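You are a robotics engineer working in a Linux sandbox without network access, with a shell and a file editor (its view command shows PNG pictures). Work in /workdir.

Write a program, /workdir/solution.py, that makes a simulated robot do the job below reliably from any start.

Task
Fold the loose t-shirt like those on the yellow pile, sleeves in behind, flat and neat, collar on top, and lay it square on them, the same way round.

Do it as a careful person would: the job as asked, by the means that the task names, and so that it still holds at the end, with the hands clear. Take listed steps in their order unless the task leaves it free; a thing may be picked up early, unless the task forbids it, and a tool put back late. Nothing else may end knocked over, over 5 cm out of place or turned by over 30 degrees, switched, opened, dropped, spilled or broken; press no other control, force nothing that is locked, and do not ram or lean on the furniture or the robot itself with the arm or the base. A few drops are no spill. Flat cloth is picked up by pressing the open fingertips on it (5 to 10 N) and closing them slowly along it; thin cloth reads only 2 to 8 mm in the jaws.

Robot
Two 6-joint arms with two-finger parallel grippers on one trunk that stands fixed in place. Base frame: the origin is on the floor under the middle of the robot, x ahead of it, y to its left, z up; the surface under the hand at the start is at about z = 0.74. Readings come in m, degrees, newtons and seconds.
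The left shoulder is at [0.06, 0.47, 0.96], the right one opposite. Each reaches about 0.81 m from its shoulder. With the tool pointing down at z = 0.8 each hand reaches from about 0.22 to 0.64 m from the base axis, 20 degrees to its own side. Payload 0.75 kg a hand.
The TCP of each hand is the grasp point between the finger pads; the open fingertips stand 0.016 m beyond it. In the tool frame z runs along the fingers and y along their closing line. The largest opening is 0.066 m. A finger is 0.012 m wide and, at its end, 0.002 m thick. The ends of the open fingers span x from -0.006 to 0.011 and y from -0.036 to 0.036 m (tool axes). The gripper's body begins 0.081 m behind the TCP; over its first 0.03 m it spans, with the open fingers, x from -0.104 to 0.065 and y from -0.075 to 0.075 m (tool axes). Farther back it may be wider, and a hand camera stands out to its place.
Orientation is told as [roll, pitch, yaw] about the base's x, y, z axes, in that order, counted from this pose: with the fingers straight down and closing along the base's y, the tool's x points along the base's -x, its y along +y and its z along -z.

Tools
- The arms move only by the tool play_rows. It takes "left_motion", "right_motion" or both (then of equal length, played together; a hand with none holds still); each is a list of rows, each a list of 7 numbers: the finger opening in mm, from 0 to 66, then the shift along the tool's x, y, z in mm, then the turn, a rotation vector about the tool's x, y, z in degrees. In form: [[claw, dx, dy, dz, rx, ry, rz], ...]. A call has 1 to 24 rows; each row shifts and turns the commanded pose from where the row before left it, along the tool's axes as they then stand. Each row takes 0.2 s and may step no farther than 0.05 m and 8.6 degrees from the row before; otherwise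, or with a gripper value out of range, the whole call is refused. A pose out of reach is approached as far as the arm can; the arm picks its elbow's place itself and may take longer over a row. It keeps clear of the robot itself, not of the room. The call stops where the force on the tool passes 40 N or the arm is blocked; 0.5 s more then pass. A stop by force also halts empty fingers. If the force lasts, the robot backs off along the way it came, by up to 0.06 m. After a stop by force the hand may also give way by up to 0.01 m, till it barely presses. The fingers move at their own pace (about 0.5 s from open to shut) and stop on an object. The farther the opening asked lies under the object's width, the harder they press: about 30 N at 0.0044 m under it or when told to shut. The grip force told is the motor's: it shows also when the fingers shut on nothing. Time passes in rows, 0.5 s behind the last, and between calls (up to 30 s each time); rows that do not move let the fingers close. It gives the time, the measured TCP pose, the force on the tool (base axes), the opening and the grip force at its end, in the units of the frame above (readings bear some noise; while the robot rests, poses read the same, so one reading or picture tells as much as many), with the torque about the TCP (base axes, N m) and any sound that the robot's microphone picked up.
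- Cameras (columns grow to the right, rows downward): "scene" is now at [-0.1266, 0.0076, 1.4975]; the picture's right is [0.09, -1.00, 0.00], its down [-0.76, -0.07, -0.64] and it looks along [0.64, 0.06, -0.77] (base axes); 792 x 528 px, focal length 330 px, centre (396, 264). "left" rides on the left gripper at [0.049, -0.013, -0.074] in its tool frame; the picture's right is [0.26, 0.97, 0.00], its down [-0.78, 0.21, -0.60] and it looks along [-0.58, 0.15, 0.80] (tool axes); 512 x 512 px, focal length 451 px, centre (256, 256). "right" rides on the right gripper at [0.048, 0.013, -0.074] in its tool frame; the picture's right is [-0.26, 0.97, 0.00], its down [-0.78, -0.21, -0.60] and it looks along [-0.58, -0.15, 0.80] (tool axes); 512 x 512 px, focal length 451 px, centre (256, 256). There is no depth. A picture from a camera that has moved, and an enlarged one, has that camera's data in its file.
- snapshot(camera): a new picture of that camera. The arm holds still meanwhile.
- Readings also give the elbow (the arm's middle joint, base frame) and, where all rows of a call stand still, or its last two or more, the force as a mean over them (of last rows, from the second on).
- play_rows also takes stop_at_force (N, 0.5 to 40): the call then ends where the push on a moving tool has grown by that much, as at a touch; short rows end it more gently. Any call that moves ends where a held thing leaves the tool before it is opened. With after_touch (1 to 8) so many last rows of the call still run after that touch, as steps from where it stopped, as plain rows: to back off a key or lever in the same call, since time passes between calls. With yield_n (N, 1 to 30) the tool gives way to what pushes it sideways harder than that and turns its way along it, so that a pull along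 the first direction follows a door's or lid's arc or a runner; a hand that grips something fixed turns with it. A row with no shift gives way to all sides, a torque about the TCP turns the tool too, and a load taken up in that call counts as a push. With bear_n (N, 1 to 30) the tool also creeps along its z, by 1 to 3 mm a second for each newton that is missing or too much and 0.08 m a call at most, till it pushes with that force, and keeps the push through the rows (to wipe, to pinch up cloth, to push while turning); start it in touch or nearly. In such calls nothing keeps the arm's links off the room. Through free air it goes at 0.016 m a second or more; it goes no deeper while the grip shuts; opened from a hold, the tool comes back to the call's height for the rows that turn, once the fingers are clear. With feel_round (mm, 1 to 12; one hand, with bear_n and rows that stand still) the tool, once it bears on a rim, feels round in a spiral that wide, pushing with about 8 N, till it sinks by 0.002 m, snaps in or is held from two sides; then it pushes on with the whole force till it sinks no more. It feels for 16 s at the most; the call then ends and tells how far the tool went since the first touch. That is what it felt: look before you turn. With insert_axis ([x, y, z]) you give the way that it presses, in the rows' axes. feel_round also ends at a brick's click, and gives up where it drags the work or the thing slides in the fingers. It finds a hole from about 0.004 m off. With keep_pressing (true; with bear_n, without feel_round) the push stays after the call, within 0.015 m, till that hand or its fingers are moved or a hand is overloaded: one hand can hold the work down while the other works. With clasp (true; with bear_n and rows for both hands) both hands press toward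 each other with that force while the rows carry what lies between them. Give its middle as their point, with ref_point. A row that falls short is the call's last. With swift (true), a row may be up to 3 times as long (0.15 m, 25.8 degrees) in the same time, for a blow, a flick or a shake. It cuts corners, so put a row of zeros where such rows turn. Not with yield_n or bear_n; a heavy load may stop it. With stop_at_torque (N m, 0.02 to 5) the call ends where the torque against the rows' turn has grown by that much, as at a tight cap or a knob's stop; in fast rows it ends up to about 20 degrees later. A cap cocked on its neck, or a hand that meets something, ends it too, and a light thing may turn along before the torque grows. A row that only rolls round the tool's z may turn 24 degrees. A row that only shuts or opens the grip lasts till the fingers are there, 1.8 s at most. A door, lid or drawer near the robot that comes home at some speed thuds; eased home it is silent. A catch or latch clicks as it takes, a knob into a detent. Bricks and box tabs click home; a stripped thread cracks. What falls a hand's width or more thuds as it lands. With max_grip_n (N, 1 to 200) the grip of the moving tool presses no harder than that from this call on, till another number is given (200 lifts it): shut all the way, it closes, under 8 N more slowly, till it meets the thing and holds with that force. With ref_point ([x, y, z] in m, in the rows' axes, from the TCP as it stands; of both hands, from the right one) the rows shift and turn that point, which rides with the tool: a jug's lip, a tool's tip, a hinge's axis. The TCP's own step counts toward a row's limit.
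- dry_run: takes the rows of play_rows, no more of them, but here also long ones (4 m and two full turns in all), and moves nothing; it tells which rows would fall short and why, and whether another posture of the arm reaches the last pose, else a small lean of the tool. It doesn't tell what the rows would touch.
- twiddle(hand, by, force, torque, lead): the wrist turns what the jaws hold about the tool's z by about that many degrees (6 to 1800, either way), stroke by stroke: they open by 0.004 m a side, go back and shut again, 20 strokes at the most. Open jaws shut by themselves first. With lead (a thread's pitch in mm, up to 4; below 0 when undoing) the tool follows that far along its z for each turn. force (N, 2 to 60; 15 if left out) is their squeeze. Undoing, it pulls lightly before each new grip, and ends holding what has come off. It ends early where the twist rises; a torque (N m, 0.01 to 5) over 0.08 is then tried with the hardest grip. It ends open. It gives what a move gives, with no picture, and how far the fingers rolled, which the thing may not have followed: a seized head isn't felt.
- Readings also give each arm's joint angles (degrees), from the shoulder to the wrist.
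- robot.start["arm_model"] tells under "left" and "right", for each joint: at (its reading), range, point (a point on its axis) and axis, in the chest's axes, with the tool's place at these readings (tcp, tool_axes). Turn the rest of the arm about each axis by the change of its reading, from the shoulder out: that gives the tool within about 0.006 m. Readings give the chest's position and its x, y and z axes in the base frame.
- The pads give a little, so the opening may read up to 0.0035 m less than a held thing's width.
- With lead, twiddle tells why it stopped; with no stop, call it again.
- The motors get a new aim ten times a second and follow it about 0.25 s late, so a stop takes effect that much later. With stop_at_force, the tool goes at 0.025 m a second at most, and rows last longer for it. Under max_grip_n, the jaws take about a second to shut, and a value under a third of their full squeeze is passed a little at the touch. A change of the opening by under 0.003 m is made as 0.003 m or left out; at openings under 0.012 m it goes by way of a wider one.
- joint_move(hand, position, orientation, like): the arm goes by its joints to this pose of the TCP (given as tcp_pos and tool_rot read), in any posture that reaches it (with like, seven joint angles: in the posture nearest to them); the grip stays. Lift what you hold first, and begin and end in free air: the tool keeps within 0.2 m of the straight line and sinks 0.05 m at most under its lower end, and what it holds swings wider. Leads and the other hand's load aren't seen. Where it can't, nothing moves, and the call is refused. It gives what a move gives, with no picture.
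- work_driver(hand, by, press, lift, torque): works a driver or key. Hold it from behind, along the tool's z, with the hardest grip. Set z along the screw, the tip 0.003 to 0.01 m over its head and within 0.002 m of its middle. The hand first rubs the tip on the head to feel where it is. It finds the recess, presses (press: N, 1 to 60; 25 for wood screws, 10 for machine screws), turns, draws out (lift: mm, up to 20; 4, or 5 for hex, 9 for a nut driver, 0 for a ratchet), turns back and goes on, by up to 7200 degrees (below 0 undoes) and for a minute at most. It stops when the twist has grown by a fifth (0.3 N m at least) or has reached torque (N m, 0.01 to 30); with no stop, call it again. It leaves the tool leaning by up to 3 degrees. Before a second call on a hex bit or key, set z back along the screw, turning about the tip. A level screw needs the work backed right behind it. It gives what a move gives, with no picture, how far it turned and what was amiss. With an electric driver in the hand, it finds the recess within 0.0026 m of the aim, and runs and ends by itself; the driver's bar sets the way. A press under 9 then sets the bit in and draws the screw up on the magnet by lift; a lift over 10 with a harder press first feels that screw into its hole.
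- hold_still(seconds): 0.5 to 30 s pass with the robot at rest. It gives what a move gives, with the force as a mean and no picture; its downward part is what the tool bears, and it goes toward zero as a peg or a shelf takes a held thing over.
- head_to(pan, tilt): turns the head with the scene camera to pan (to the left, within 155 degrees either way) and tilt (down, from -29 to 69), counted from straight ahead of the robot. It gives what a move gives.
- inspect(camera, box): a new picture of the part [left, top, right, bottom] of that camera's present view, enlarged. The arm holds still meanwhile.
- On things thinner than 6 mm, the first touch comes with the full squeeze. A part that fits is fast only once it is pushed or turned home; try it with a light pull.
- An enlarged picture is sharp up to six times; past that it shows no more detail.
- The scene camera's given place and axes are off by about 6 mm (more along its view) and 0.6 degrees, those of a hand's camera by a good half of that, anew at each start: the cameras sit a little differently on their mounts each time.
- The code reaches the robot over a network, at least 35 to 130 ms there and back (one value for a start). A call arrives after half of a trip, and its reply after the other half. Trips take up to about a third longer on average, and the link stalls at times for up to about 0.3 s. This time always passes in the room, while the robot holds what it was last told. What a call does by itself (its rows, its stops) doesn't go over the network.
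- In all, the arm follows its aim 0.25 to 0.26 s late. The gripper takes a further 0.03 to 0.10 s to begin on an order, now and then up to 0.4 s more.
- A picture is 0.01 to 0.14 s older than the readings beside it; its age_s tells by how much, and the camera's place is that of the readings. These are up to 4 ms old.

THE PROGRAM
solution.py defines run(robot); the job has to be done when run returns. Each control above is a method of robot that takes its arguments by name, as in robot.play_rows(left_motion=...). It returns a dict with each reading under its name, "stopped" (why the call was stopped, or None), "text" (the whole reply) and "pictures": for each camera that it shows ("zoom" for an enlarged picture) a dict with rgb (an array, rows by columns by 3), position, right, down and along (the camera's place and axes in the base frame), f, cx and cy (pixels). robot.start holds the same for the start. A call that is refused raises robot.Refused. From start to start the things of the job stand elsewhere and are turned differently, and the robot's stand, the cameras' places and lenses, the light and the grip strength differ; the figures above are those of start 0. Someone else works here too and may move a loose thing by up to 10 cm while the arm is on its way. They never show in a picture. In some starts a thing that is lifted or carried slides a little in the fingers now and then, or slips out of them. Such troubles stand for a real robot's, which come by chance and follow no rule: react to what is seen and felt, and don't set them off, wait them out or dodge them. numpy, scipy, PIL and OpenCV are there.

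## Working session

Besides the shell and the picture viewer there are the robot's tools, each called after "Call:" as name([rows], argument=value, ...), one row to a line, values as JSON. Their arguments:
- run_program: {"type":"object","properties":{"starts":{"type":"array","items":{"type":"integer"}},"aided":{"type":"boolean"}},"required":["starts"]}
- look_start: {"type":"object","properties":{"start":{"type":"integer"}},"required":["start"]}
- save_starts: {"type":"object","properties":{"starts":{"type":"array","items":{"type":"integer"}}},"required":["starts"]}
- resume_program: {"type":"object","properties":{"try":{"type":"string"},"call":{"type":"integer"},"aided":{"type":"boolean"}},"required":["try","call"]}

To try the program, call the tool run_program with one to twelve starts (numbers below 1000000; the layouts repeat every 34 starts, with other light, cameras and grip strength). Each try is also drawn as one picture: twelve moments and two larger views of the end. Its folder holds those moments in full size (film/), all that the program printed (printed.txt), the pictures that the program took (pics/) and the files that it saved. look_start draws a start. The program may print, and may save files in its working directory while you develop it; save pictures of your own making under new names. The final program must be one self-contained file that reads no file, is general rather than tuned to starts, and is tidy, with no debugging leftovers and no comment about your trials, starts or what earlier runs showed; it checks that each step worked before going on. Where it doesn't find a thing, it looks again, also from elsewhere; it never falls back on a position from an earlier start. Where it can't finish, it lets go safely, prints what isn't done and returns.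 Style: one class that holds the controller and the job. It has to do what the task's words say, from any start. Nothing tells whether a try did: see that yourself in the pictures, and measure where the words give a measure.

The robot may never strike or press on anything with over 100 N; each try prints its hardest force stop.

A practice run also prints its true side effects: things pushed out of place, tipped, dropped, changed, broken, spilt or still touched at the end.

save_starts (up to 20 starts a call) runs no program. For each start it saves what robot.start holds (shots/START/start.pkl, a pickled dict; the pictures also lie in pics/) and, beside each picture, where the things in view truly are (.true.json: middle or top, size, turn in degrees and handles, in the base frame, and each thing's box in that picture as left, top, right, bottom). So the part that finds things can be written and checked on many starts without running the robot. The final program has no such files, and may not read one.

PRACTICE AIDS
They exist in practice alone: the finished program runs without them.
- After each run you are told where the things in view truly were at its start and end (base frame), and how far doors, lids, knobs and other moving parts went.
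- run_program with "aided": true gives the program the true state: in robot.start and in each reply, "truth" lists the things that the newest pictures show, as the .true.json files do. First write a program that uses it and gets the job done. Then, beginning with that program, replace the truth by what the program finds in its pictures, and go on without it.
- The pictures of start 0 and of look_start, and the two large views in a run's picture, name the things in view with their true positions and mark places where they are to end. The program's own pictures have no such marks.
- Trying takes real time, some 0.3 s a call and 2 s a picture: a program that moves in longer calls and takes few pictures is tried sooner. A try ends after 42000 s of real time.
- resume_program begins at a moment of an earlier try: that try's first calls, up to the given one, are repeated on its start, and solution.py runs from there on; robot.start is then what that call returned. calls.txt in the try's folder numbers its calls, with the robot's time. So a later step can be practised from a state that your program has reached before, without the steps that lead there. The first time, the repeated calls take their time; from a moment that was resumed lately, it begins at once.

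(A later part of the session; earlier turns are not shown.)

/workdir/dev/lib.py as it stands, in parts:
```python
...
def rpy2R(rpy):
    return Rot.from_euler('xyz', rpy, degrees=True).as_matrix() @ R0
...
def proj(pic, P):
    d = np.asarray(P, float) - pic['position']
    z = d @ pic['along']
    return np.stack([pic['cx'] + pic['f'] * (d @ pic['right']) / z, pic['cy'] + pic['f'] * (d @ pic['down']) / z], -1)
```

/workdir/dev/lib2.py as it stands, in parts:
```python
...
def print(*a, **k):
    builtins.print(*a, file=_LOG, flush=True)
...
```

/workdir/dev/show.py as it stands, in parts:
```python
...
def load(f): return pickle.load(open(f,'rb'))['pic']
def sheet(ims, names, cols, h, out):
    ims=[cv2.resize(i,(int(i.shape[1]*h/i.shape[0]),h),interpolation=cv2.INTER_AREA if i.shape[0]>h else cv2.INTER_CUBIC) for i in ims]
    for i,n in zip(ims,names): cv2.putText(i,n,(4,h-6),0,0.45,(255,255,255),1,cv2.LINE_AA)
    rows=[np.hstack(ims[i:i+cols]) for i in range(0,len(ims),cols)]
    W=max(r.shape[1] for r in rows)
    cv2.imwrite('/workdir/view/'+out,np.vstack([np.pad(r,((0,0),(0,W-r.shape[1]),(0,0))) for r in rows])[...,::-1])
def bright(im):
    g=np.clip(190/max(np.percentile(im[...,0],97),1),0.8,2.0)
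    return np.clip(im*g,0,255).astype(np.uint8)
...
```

View /workdir/view/a.png

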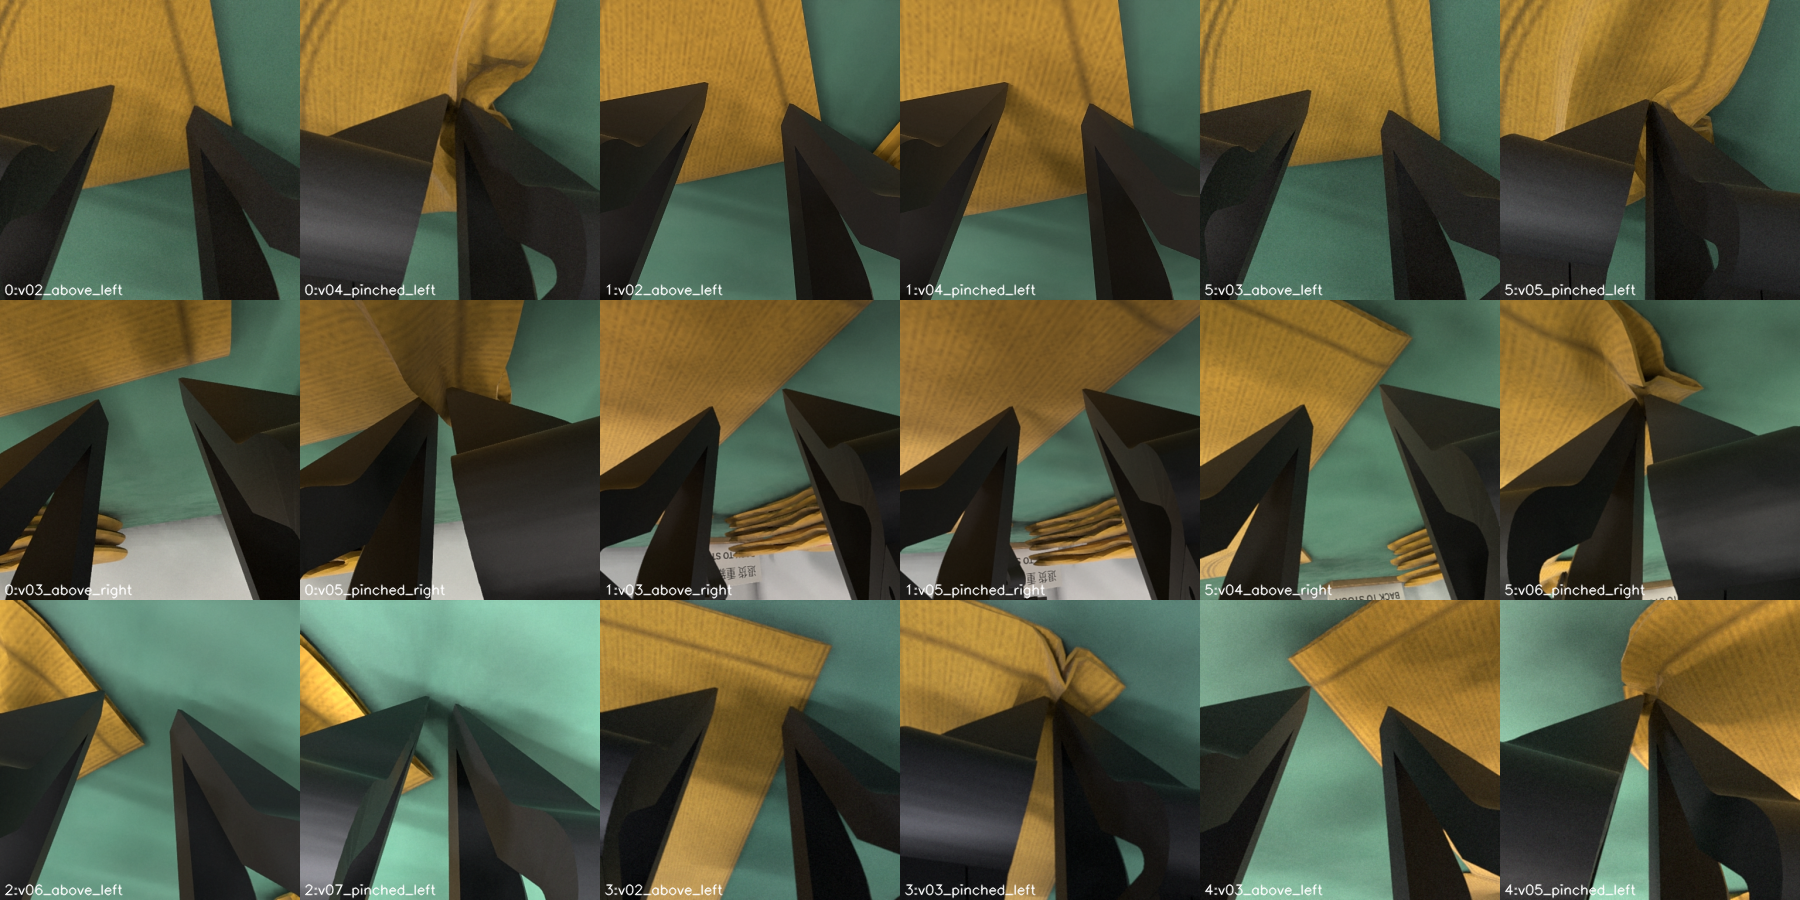

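```bash
cd /workdir/dev; python3 show.py a.png 3 400 raw '004_start[04]/v*_held' '004_start2/v04*_held'  '004_start3/v04*_held'; grep -h truth ../runs/004_start[04]/log.txt | sed -e "s/'corners.*'top_z'/top/" | cut -c1-260
```

```text
   truth {'centre': [0.479, 0.049, 0.742], top: 0.748, 'own_corners': [[0.263, -0.138, 0.742], [0.234, 0.194, 0.742], [0.572, 0.31, 0.743], [0.616, -0.193, 0.743]], 'lies_open': 1.0, 'neck': [0.681, 0.066, 0.742]}
   truth {'centre': [0.477, 0.015, 0.745], top: 0.777, 'own_corners': [[0.258, -0.134, 0.742], [0.279, 0.074, 0.749], [0.591, 0.066, 0.754], [0.611, -0.185, 0.742]], 'lies_open': 0.73, 'neck': [0.672, 0.075, 0.742]}
   truth {'centre': [0.477, 0.008, 0.745], top: 0.779, 'own_corners': [[0.272, -0.155, 0.742], [0.276, 0.057, 0.762], [0.592, 0.059, 0.759], [0.616, -0.185, 0.741]], 'lies_open': 0.73, 'neck': [0.668, 0.078, 0.742]}
   truth {'centre': [0.473, 0.041, 0.749], top: 0.776, 'own_corners': [[0.287, -0.009, 0.765], [0.275, 0.057, 0.762], [0.591, 0.05, 0.749], [0.572, 0.04, 0.775]], 'lies_open': 0.42, 'neck': [0.666, 0.066, 0.742]}
   truth {'centre': [0.473, 0.046, 0.749], top: 0.78, 'own_corners': [[0.279, -0.003, 0.766], [0.273, 0.074, 0.762], [0.591, 0.05, 0.749], [0.572, 0.044, 0.778]], 'lies_open': 0.42, 'neck': [0.667, 0.067, 0.742]}
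   truth {'centre': [0.479, 0.049, 0.742], top: 0.748, 'own_corners': [[0.263, -0.138, 0.742], [0.234, 0.194, 0.742], [0.572, 0.31, 0.743], [0.616, -0.193, 0.743]], 'lies_open': 1.0, 'neck': [0.681, 0.066, 0.742]}
   truth {'centre': [0.469, 0.068, 0.745], top: 0.776, 'own_corners': [[0.263, -0.032, 0.745], [0.227, 0.171, 0.742], [0.56, 0.292, 0.741], [0.554, 0.035, 0.763]], 'lies_open': 0.74, 'neck': [0.672, 0.05, 0.742]}
   truth {'centre': [0.468, 0.067, 0.745], top: 0.777, 'own_corners': [[0.259, -0.03, 0.755], [0.225, 0.167, 0.742], [0.559, 0.292, 0.742], [0.553, 0.037, 0.763]], 'lies_open': 0.74, 'neck': [0.671, 0.05, 0.742]}
   truth {'centre': [0.469, 0.038, 0.749], top: 0.789, 'own_corners': [[0.261, -0.041, 0.757], [0.247, 0.098, 0.746], [0.541, 0.06, 0.765], [0.557, 0.033, 0.758]], 'lies_open': 0.49, 'neck': [0.668, 0.056, 0.742]}
   truth {'centre': [0.47, 0.028, 0.749], top: 0.785, 'own_corners': [[0.274, -0.075, 0.759], [0.242, 0.066, 0.743], [0.538, 0.068, 0.766], [0.555, 0.031, 0.759]], 'lies_open': 0.5, 'neck': [0.665, 0.063, 0.742]}
```

View /workdir/view/a.png

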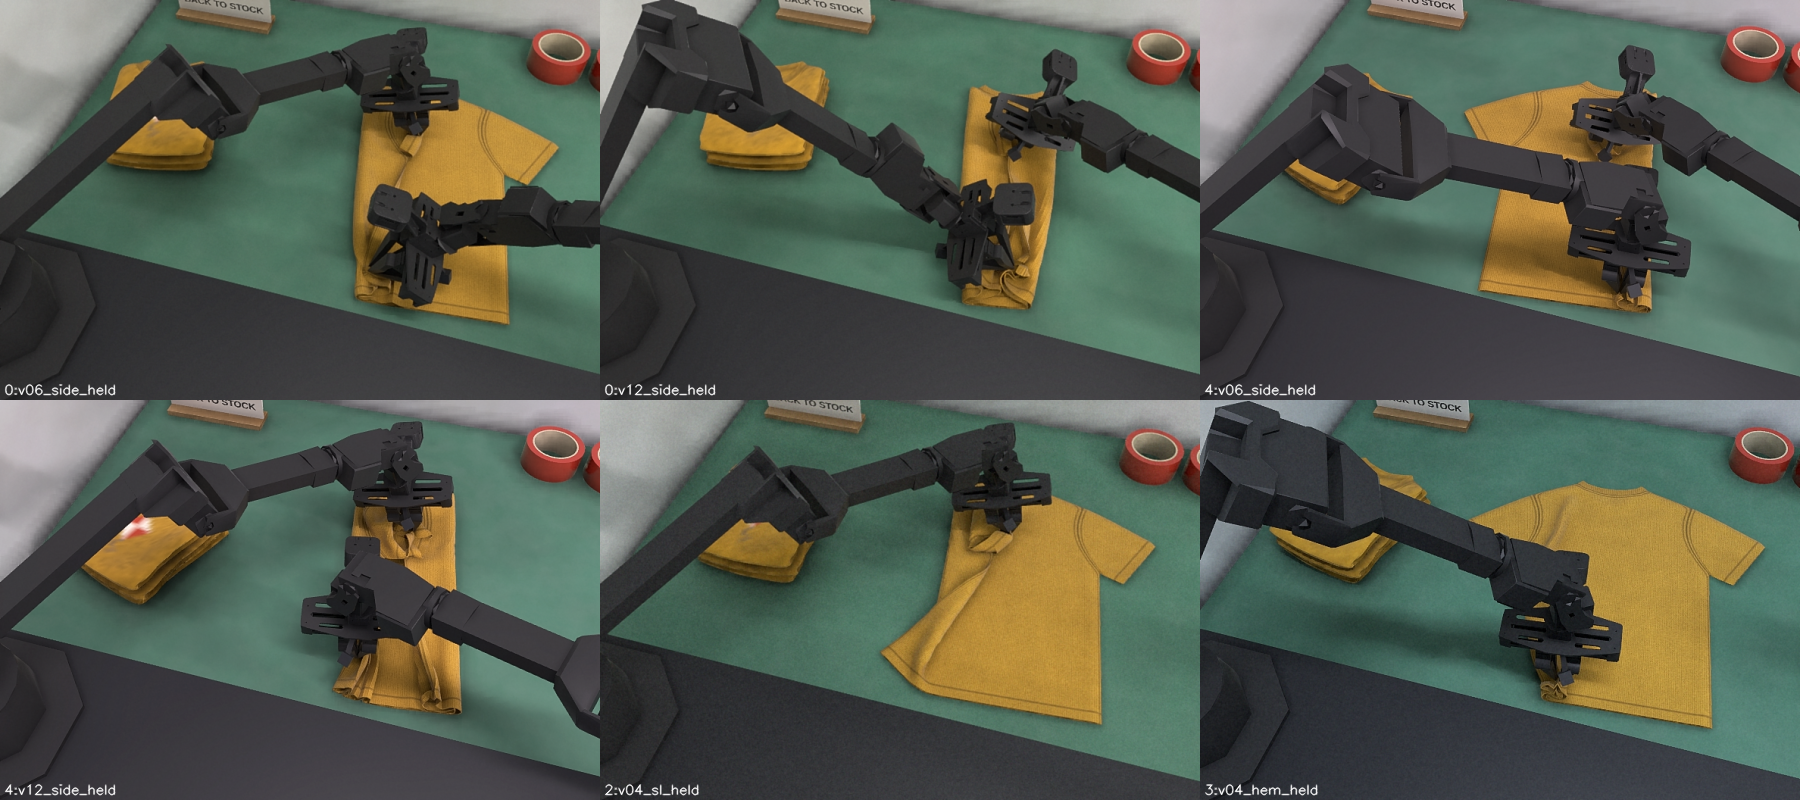

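```bash
cd /workdir/dev; cat > vis.py <<'EOF'
from scipy.spatial import cKDTree
def ground(pic, uv, z):
    uv = np.asarray(uv, float)
    d = pic['along'] + ((uv[..., 0:1] - pic['cx']) * pic['right'] + (uv[..., 1:2] - pic['cy']) * pic['down']) / pic['f']
    return pic['position'] + d * ((z - pic['position'][2]) / np.minimum(d[..., 2:3], -1e-3))
def classes(rgb):
    f = cv2.GaussianBlur(rgb.astype(np.float32), (0, 0), 1.0) + 1
    r, g, b = f[..., 0], f[..., 1], f[..., 2]
    yellow = (b < 0.52 * r) & (b < 0.68 * g) & (g > 0.55 * r) & (g < 0.97 * r)
    green = (g > 1.12 * r) & (g > 0.95 * b)
    lit = np.maximum(r, g)
    level = np.percentile(lit[yellow | green], 70) if (yellow | green).any() else 255
    return yellow & (lit > 0.33 * level), green & (lit > 0.25 * level)
def border(pic, z):
    """Points where cloth meets bare table, on the plane at height z."""
    yellow, green = classes(pic['rgb'])
    k = np.ones((3, 3), np.uint8)
    yellow = cv2.morphologyEx(yellow.astype(np.uint8), cv2.MORPH_OPEN, k, iterations=2)
    green = cv2.morphologyEx(green.astype(np.uint8), cv2.MORPH_OPEN, k, iterations=2)
    rim = (yellow - cv2.erode(yellow, k)) & cv2.dilate(green, k, iterations=6)
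    v, u = np.nonzero(rim)
    return ground(pic, np.stack([u, v], -1), z)[:, :2]
def blobs(pic, z, res=0.002):
    xs, ys = np.arange(0.14, 0.9, res), np.arange(-0.45, 0.72, res)
    X, Y = np.meshgrid(xs, ys)
    uv = proj(pic, np.stack([X, Y, np.full_like(X, z)], -1)).astype(np.float32)
    m = cv2.remap(classes(pic['rgb'])[0].astype(np.float32), uv[..., 0], uv[..., 1], cv2.INTER_LINEAR) > 0.5
    m = cv2.morphologyEx(m.astype(np.uint8), cv2.MORPH_CLOSE, np.ones((3, 3), np.uint8))
    cs = cv2.findContours(m, cv2.RETR_EXTERNAL, cv2.CHAIN_APPROX_NONE)[0]
    out = [(cv2.contourArea(c) * res * res, c[:, 0] * res + [xs[0], ys[0]]) for c in cs]
    return sorted([o for o in out if o[0] > 0.01], key=lambda o: -o[0])
def rot2(deg):
    c, s = np.cos(np.radians(deg)), np.sin(np.radians(deg))
    return np.array([[c, -s], [s, c]])
def centroid(C):
    m = cv2.moments(C.astype(np.float32) * 1000)
    return np.array([m['m10'], m['m01']]) / m['m00'] / 1000
def shirt_shape(C):
    c = centroid(C); tree = cKDTree(C - c)
    def asym(a):
        L = (C[::3] - c) @ rot2(a)
        return np.minimum(tree.query((L * [1, -1]) @ rot2(a).T)[0], 0.03).mean()
    a = min(np.arange(0, 180, 2.0), key=asym); a = min(np.arange(a - 2, a + 2, 0.25), key=asym)
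    L = (C - c) @ rot2(a)
    if L[np.argmax(np.abs(L[:, 1])), 0] < 0: a -= 180; L = -L
    u0 = np.median(L[(L[:, 0] < 0) & (np.abs(L[:, 1]) < 0.1), 0])
    L = L - [u0, 0]; length = L[:, 0].max()
    half = np.median(np.abs(L[(L[:, 0] > 0.1 * length) & (L[:, 0] < 0.45 * length), 1]))
    tip = np.mean([L[np.argmax(sd * L[:, 1] + 0.25 * L[:, 0])] * [1, sd] for sd in (1, -1)], 0)
    return dict(o=c + rot2(a) @ [u0, 0], yaw=a, outline=L, length=length, half=half, tip=tip, asym=asym(a))
def register(model, pts, about, span=0.03, turn=6.0, tol=0.004):
    """Shift and turn (about a point) that lay the model outline on the seen points."""
    M = model - about; Q = pts - about; tree = cKDTree(M)
    def cost(x): return np.minimum(tree.query((Q - x[:2]) @ rot2(x[2]))[0], 2 * tol).mean()
    g = np.arange(-span, span + 1e-6, 0.004)
    best = np.array(min(([x, y, a] for x in g for y in g for a in np.arange(-turn, turn + .1, 6.0)), key=lambda x: cost(np.array(x)) + 0.01 * np.hypot(x[0], x[1])))
    for sc in (1, 0.5, 0.25, 0.12):
        for _ in range(10):
            steps = [best] + [best + sg * sc * np.array(d) for sg in (1, -1) for d in ([.003, 0, 0], [0, .003, 0], [0, 0, 3.], [.002, .002, 0], [.002, -.002, 0])]
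            nb = min(steps, key=cost)
            if nb is best: break
            best = nb
    d = tree.query((Q - best[:2]) @ rot2(best[2]))[0]
    return best[:2], best[2], (d < tol).mean()
def thin(pts, cell=0.002):
    return pts[np.unique(np.round(pts / cell), axis=0, return_index=True)[1]] if len(pts) else pts
EOF
cat > t1.py <<'EOF'
from lib import *
exec(open('vis.py').read())
from show import *
ims=[];names=[]
for s in range(6):
    d=f'../runs/004_start{s}/'
    pic=load(d+'v01_start.pkl')
    B=blobs(pic,0.743); sh=shirt_shape(B[0][1])
    print(s,[round(b[0],4) for b in B],sh['o'],sh['yaw'],round(sh['length'],4),round(sh['half'],4),sh['tip'],round(sh['asym'],4))
    if s==5: continue
    for f in sorted(glob.glob(d+'v0[23]_above_*.pkl')):
        D=pickle.load(open(f,'rb')); p=D['pic']; h=f[:-4].split('_')[-1]
        tcp=np.array(D['read'][h+'_tcp_pos']); R=rpy2R(D['read'][h+'_tool_rot']); w=D['read'][h+'_finger_gap']
        pts=thin(border(p,0.743)); pts=pts[np.linalg.norm(pts-tcp[:2],axis=1)<0.09]
        T=np.array([[0.234, 0.194], [0.263, -0.138], [0.616, -0.193], [0.572, 0.31]]); k=np.argmin(np.linalg.norm(T-tcp[:2],axis=1))
        uvs=[[0,sh['half']],[0,-sh['half']],sh['tip']*[1,-1],sh['tip']][k]
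        about=sh['o']+rot2(sh['yaw'])@uvs
        t0=time.time(); t,a,q=register(B[0][1],pts,about)
        print('   ',h,len(pts),'shift',(t*1000).round(1),round(a,1),round(q,2),'vs truth',((about+t-T[k])*1000).round(1),round(time.time()-t0,2))
        im=bright(p['rgb']).copy()
        M=(B[0][1]-about)@rot2(a).T+about+t; M=M[np.linalg.norm(M-about,axis=1)<0.09]
        for u in proj(p,np.c_[M,np.full(len(M),0.743)]): cv2.circle(im,(int(u[0]),int(u[1])),2,(255,0,255),-1)
        for u in proj(p,np.c_[pts,np.full(len(pts),0.743)]): cv2.circle(im,(int(u[0]),int(u[1])),1,(0,255,255),-1)
        for x in (-.006,.011):
            for y in (-w/2,w/2):
                u=proj(p,tcp+R@[x,y,0.016]); cv2.circle(im,(int(u[0]),int(u[1])),3,(255,255,255),-1)
        ims.append(im); names.append(f'{s}{h}')
sheet(ims,names,4,400,'a.png')
EOF
python3 t1.py
```

```text
0 [0.1547, 0.049] [0.2576 0.0277] 5.0 0.4445 0.1634 [0.3356 0.2548] 0.001Traceback (most recent call last):
  File "/workdir/dev/t1.py", line 13, in <module>
    tcp=np.array(D['read'][h+'_tcp_pos']); R=rpy2R(D['read'][h+'_tool_rot']); w=D['read'][h+'_finger_gap']
                 ~~~~~~~~~^^^^^^^^^^^^^^
KeyError: 'left_tcp_pos'
```

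View /workdir/view/a.png

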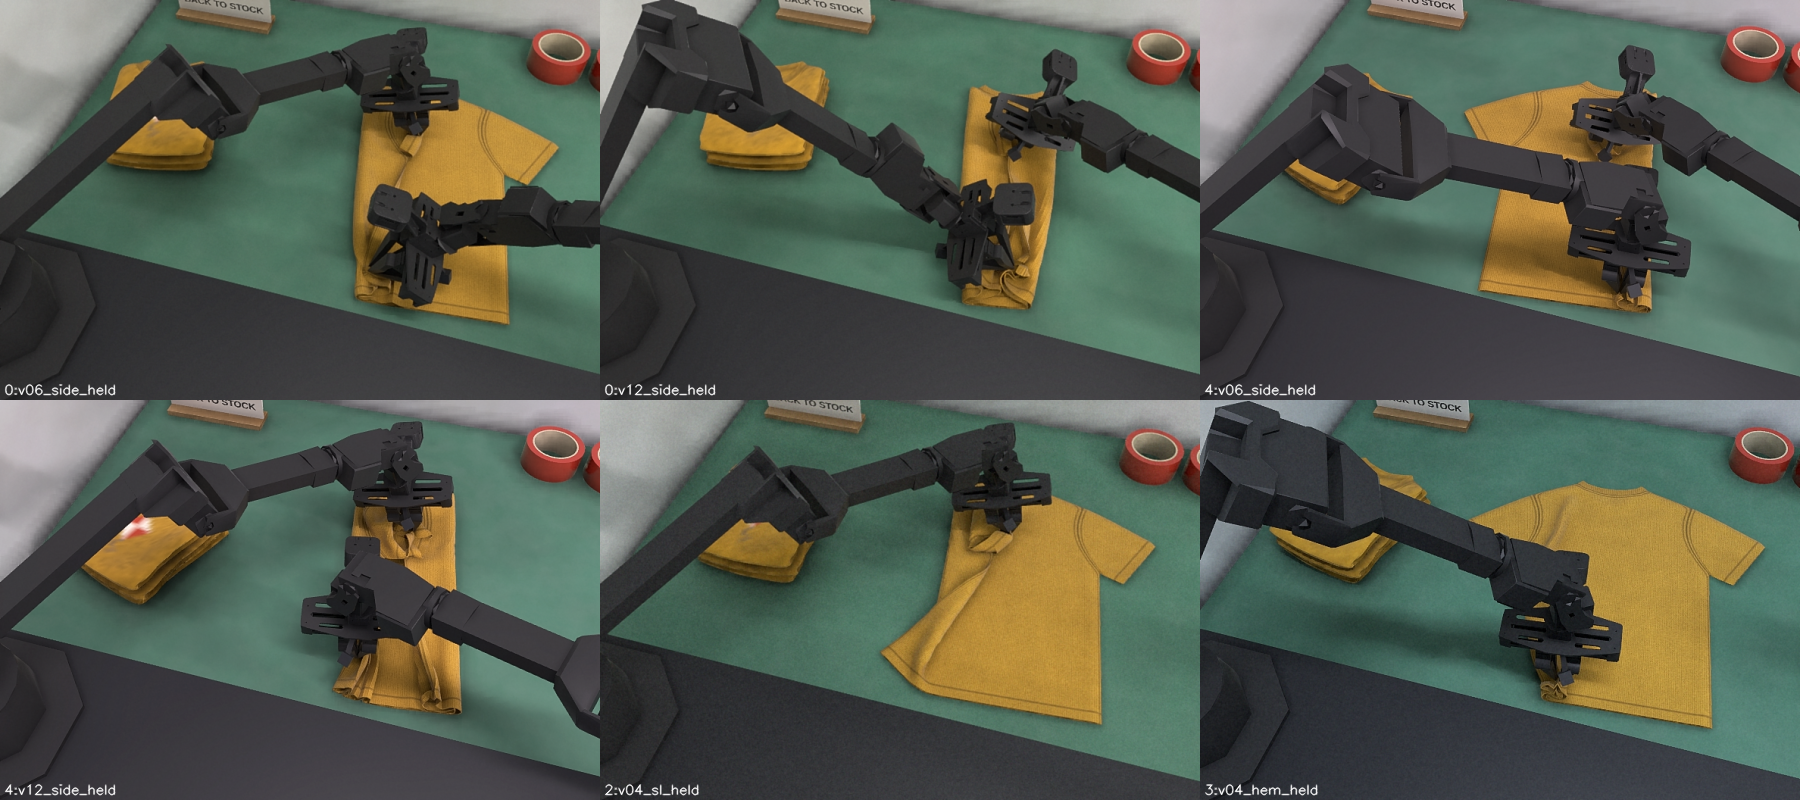

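```bash
cd /workdir/dev; cat >> show.py <<'EOF'
def tool_of(p,h):
    from lib import rpy2R
    st=pickle.load(open('/workdir/shots/0/start.pkl','rb')); q=st['pictures'][h]
    R=rpy2R(st[h+'_tool_rot']); M=R.T@np.stack([q['right'],q['down'],q['along']],1); o=R.T@(q['position']-st[h+'_tcp_pos'])
    R=np.stack([p['right'],p['down'],p['along']],1)@M.T
    return p['position']-R@o,R
EOF
sed -i "s/tcp=np.array(D\['read'\].*/tcp,R=tool_of(p,h); w=0.029/" t1.py; python3 t1.py
```

```text
0 [0.1547, 0.049] [0.2576 0.0277] 5.0 0.4445 0.1634 [0.3356 0.2548] 0.001
    left 87 shift [-8.4  7. ] 0.0 1.0 vs truth [-10.6   7.7] 0.09
    right 146 shift [-6.6 -7.4] 0.4 0.57 vs truth [  2.7 -11. ] 0.12
1 [0.1557, 0.0493] [0.2641 0.0167] 4.5 0.4472 0.1634 [0.3369 0.2559] 0.0012
    left 102 shift [-16.6  13. ] 0.0 0.85 vs truth [-8.7  1.3] 0.09
    right 69 shift [-34.8  14.3] 0.0 1.0 vs truth [-17.5  -0.1] 0.07
2 [0.1592, 0.0517] [0.2487 0.0385] 5.25 0.4503 0.166 [0.3408 0.2591] 0.0011
    left 101 shift [  7.3 -16. ] -5.3 0.87 vs truth [-0.4  1.8] 0.1
3 [0.1601, 0.052] [0.2532 0.0252] 5.0 0.4518 0.1664 [0.3421 0.2599] 0.001
    left 88 shift [-2.8  7.2] -0.8 1.0 vs truth [1.9 4.2] 0.08
4 [0.1584, 0.0517] [0.2557 0.0399] 5.0 0.4508 0.165 [0.3405 0.2579] 0.001
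    right 82 shift [-20.7 -10.7] -6.0 1.0 vs truth [-19.3  -5. ] 0.08
    left 74 shift [-2.5 -8.7] 4.1 1.0 vs truth [4.6 4.8] 0.08
5 [0.1596, 0.0515] [0.2486 0.036 ] 5.25 0.4522 0.1659 [0.3417 0.2588] 0.001
```

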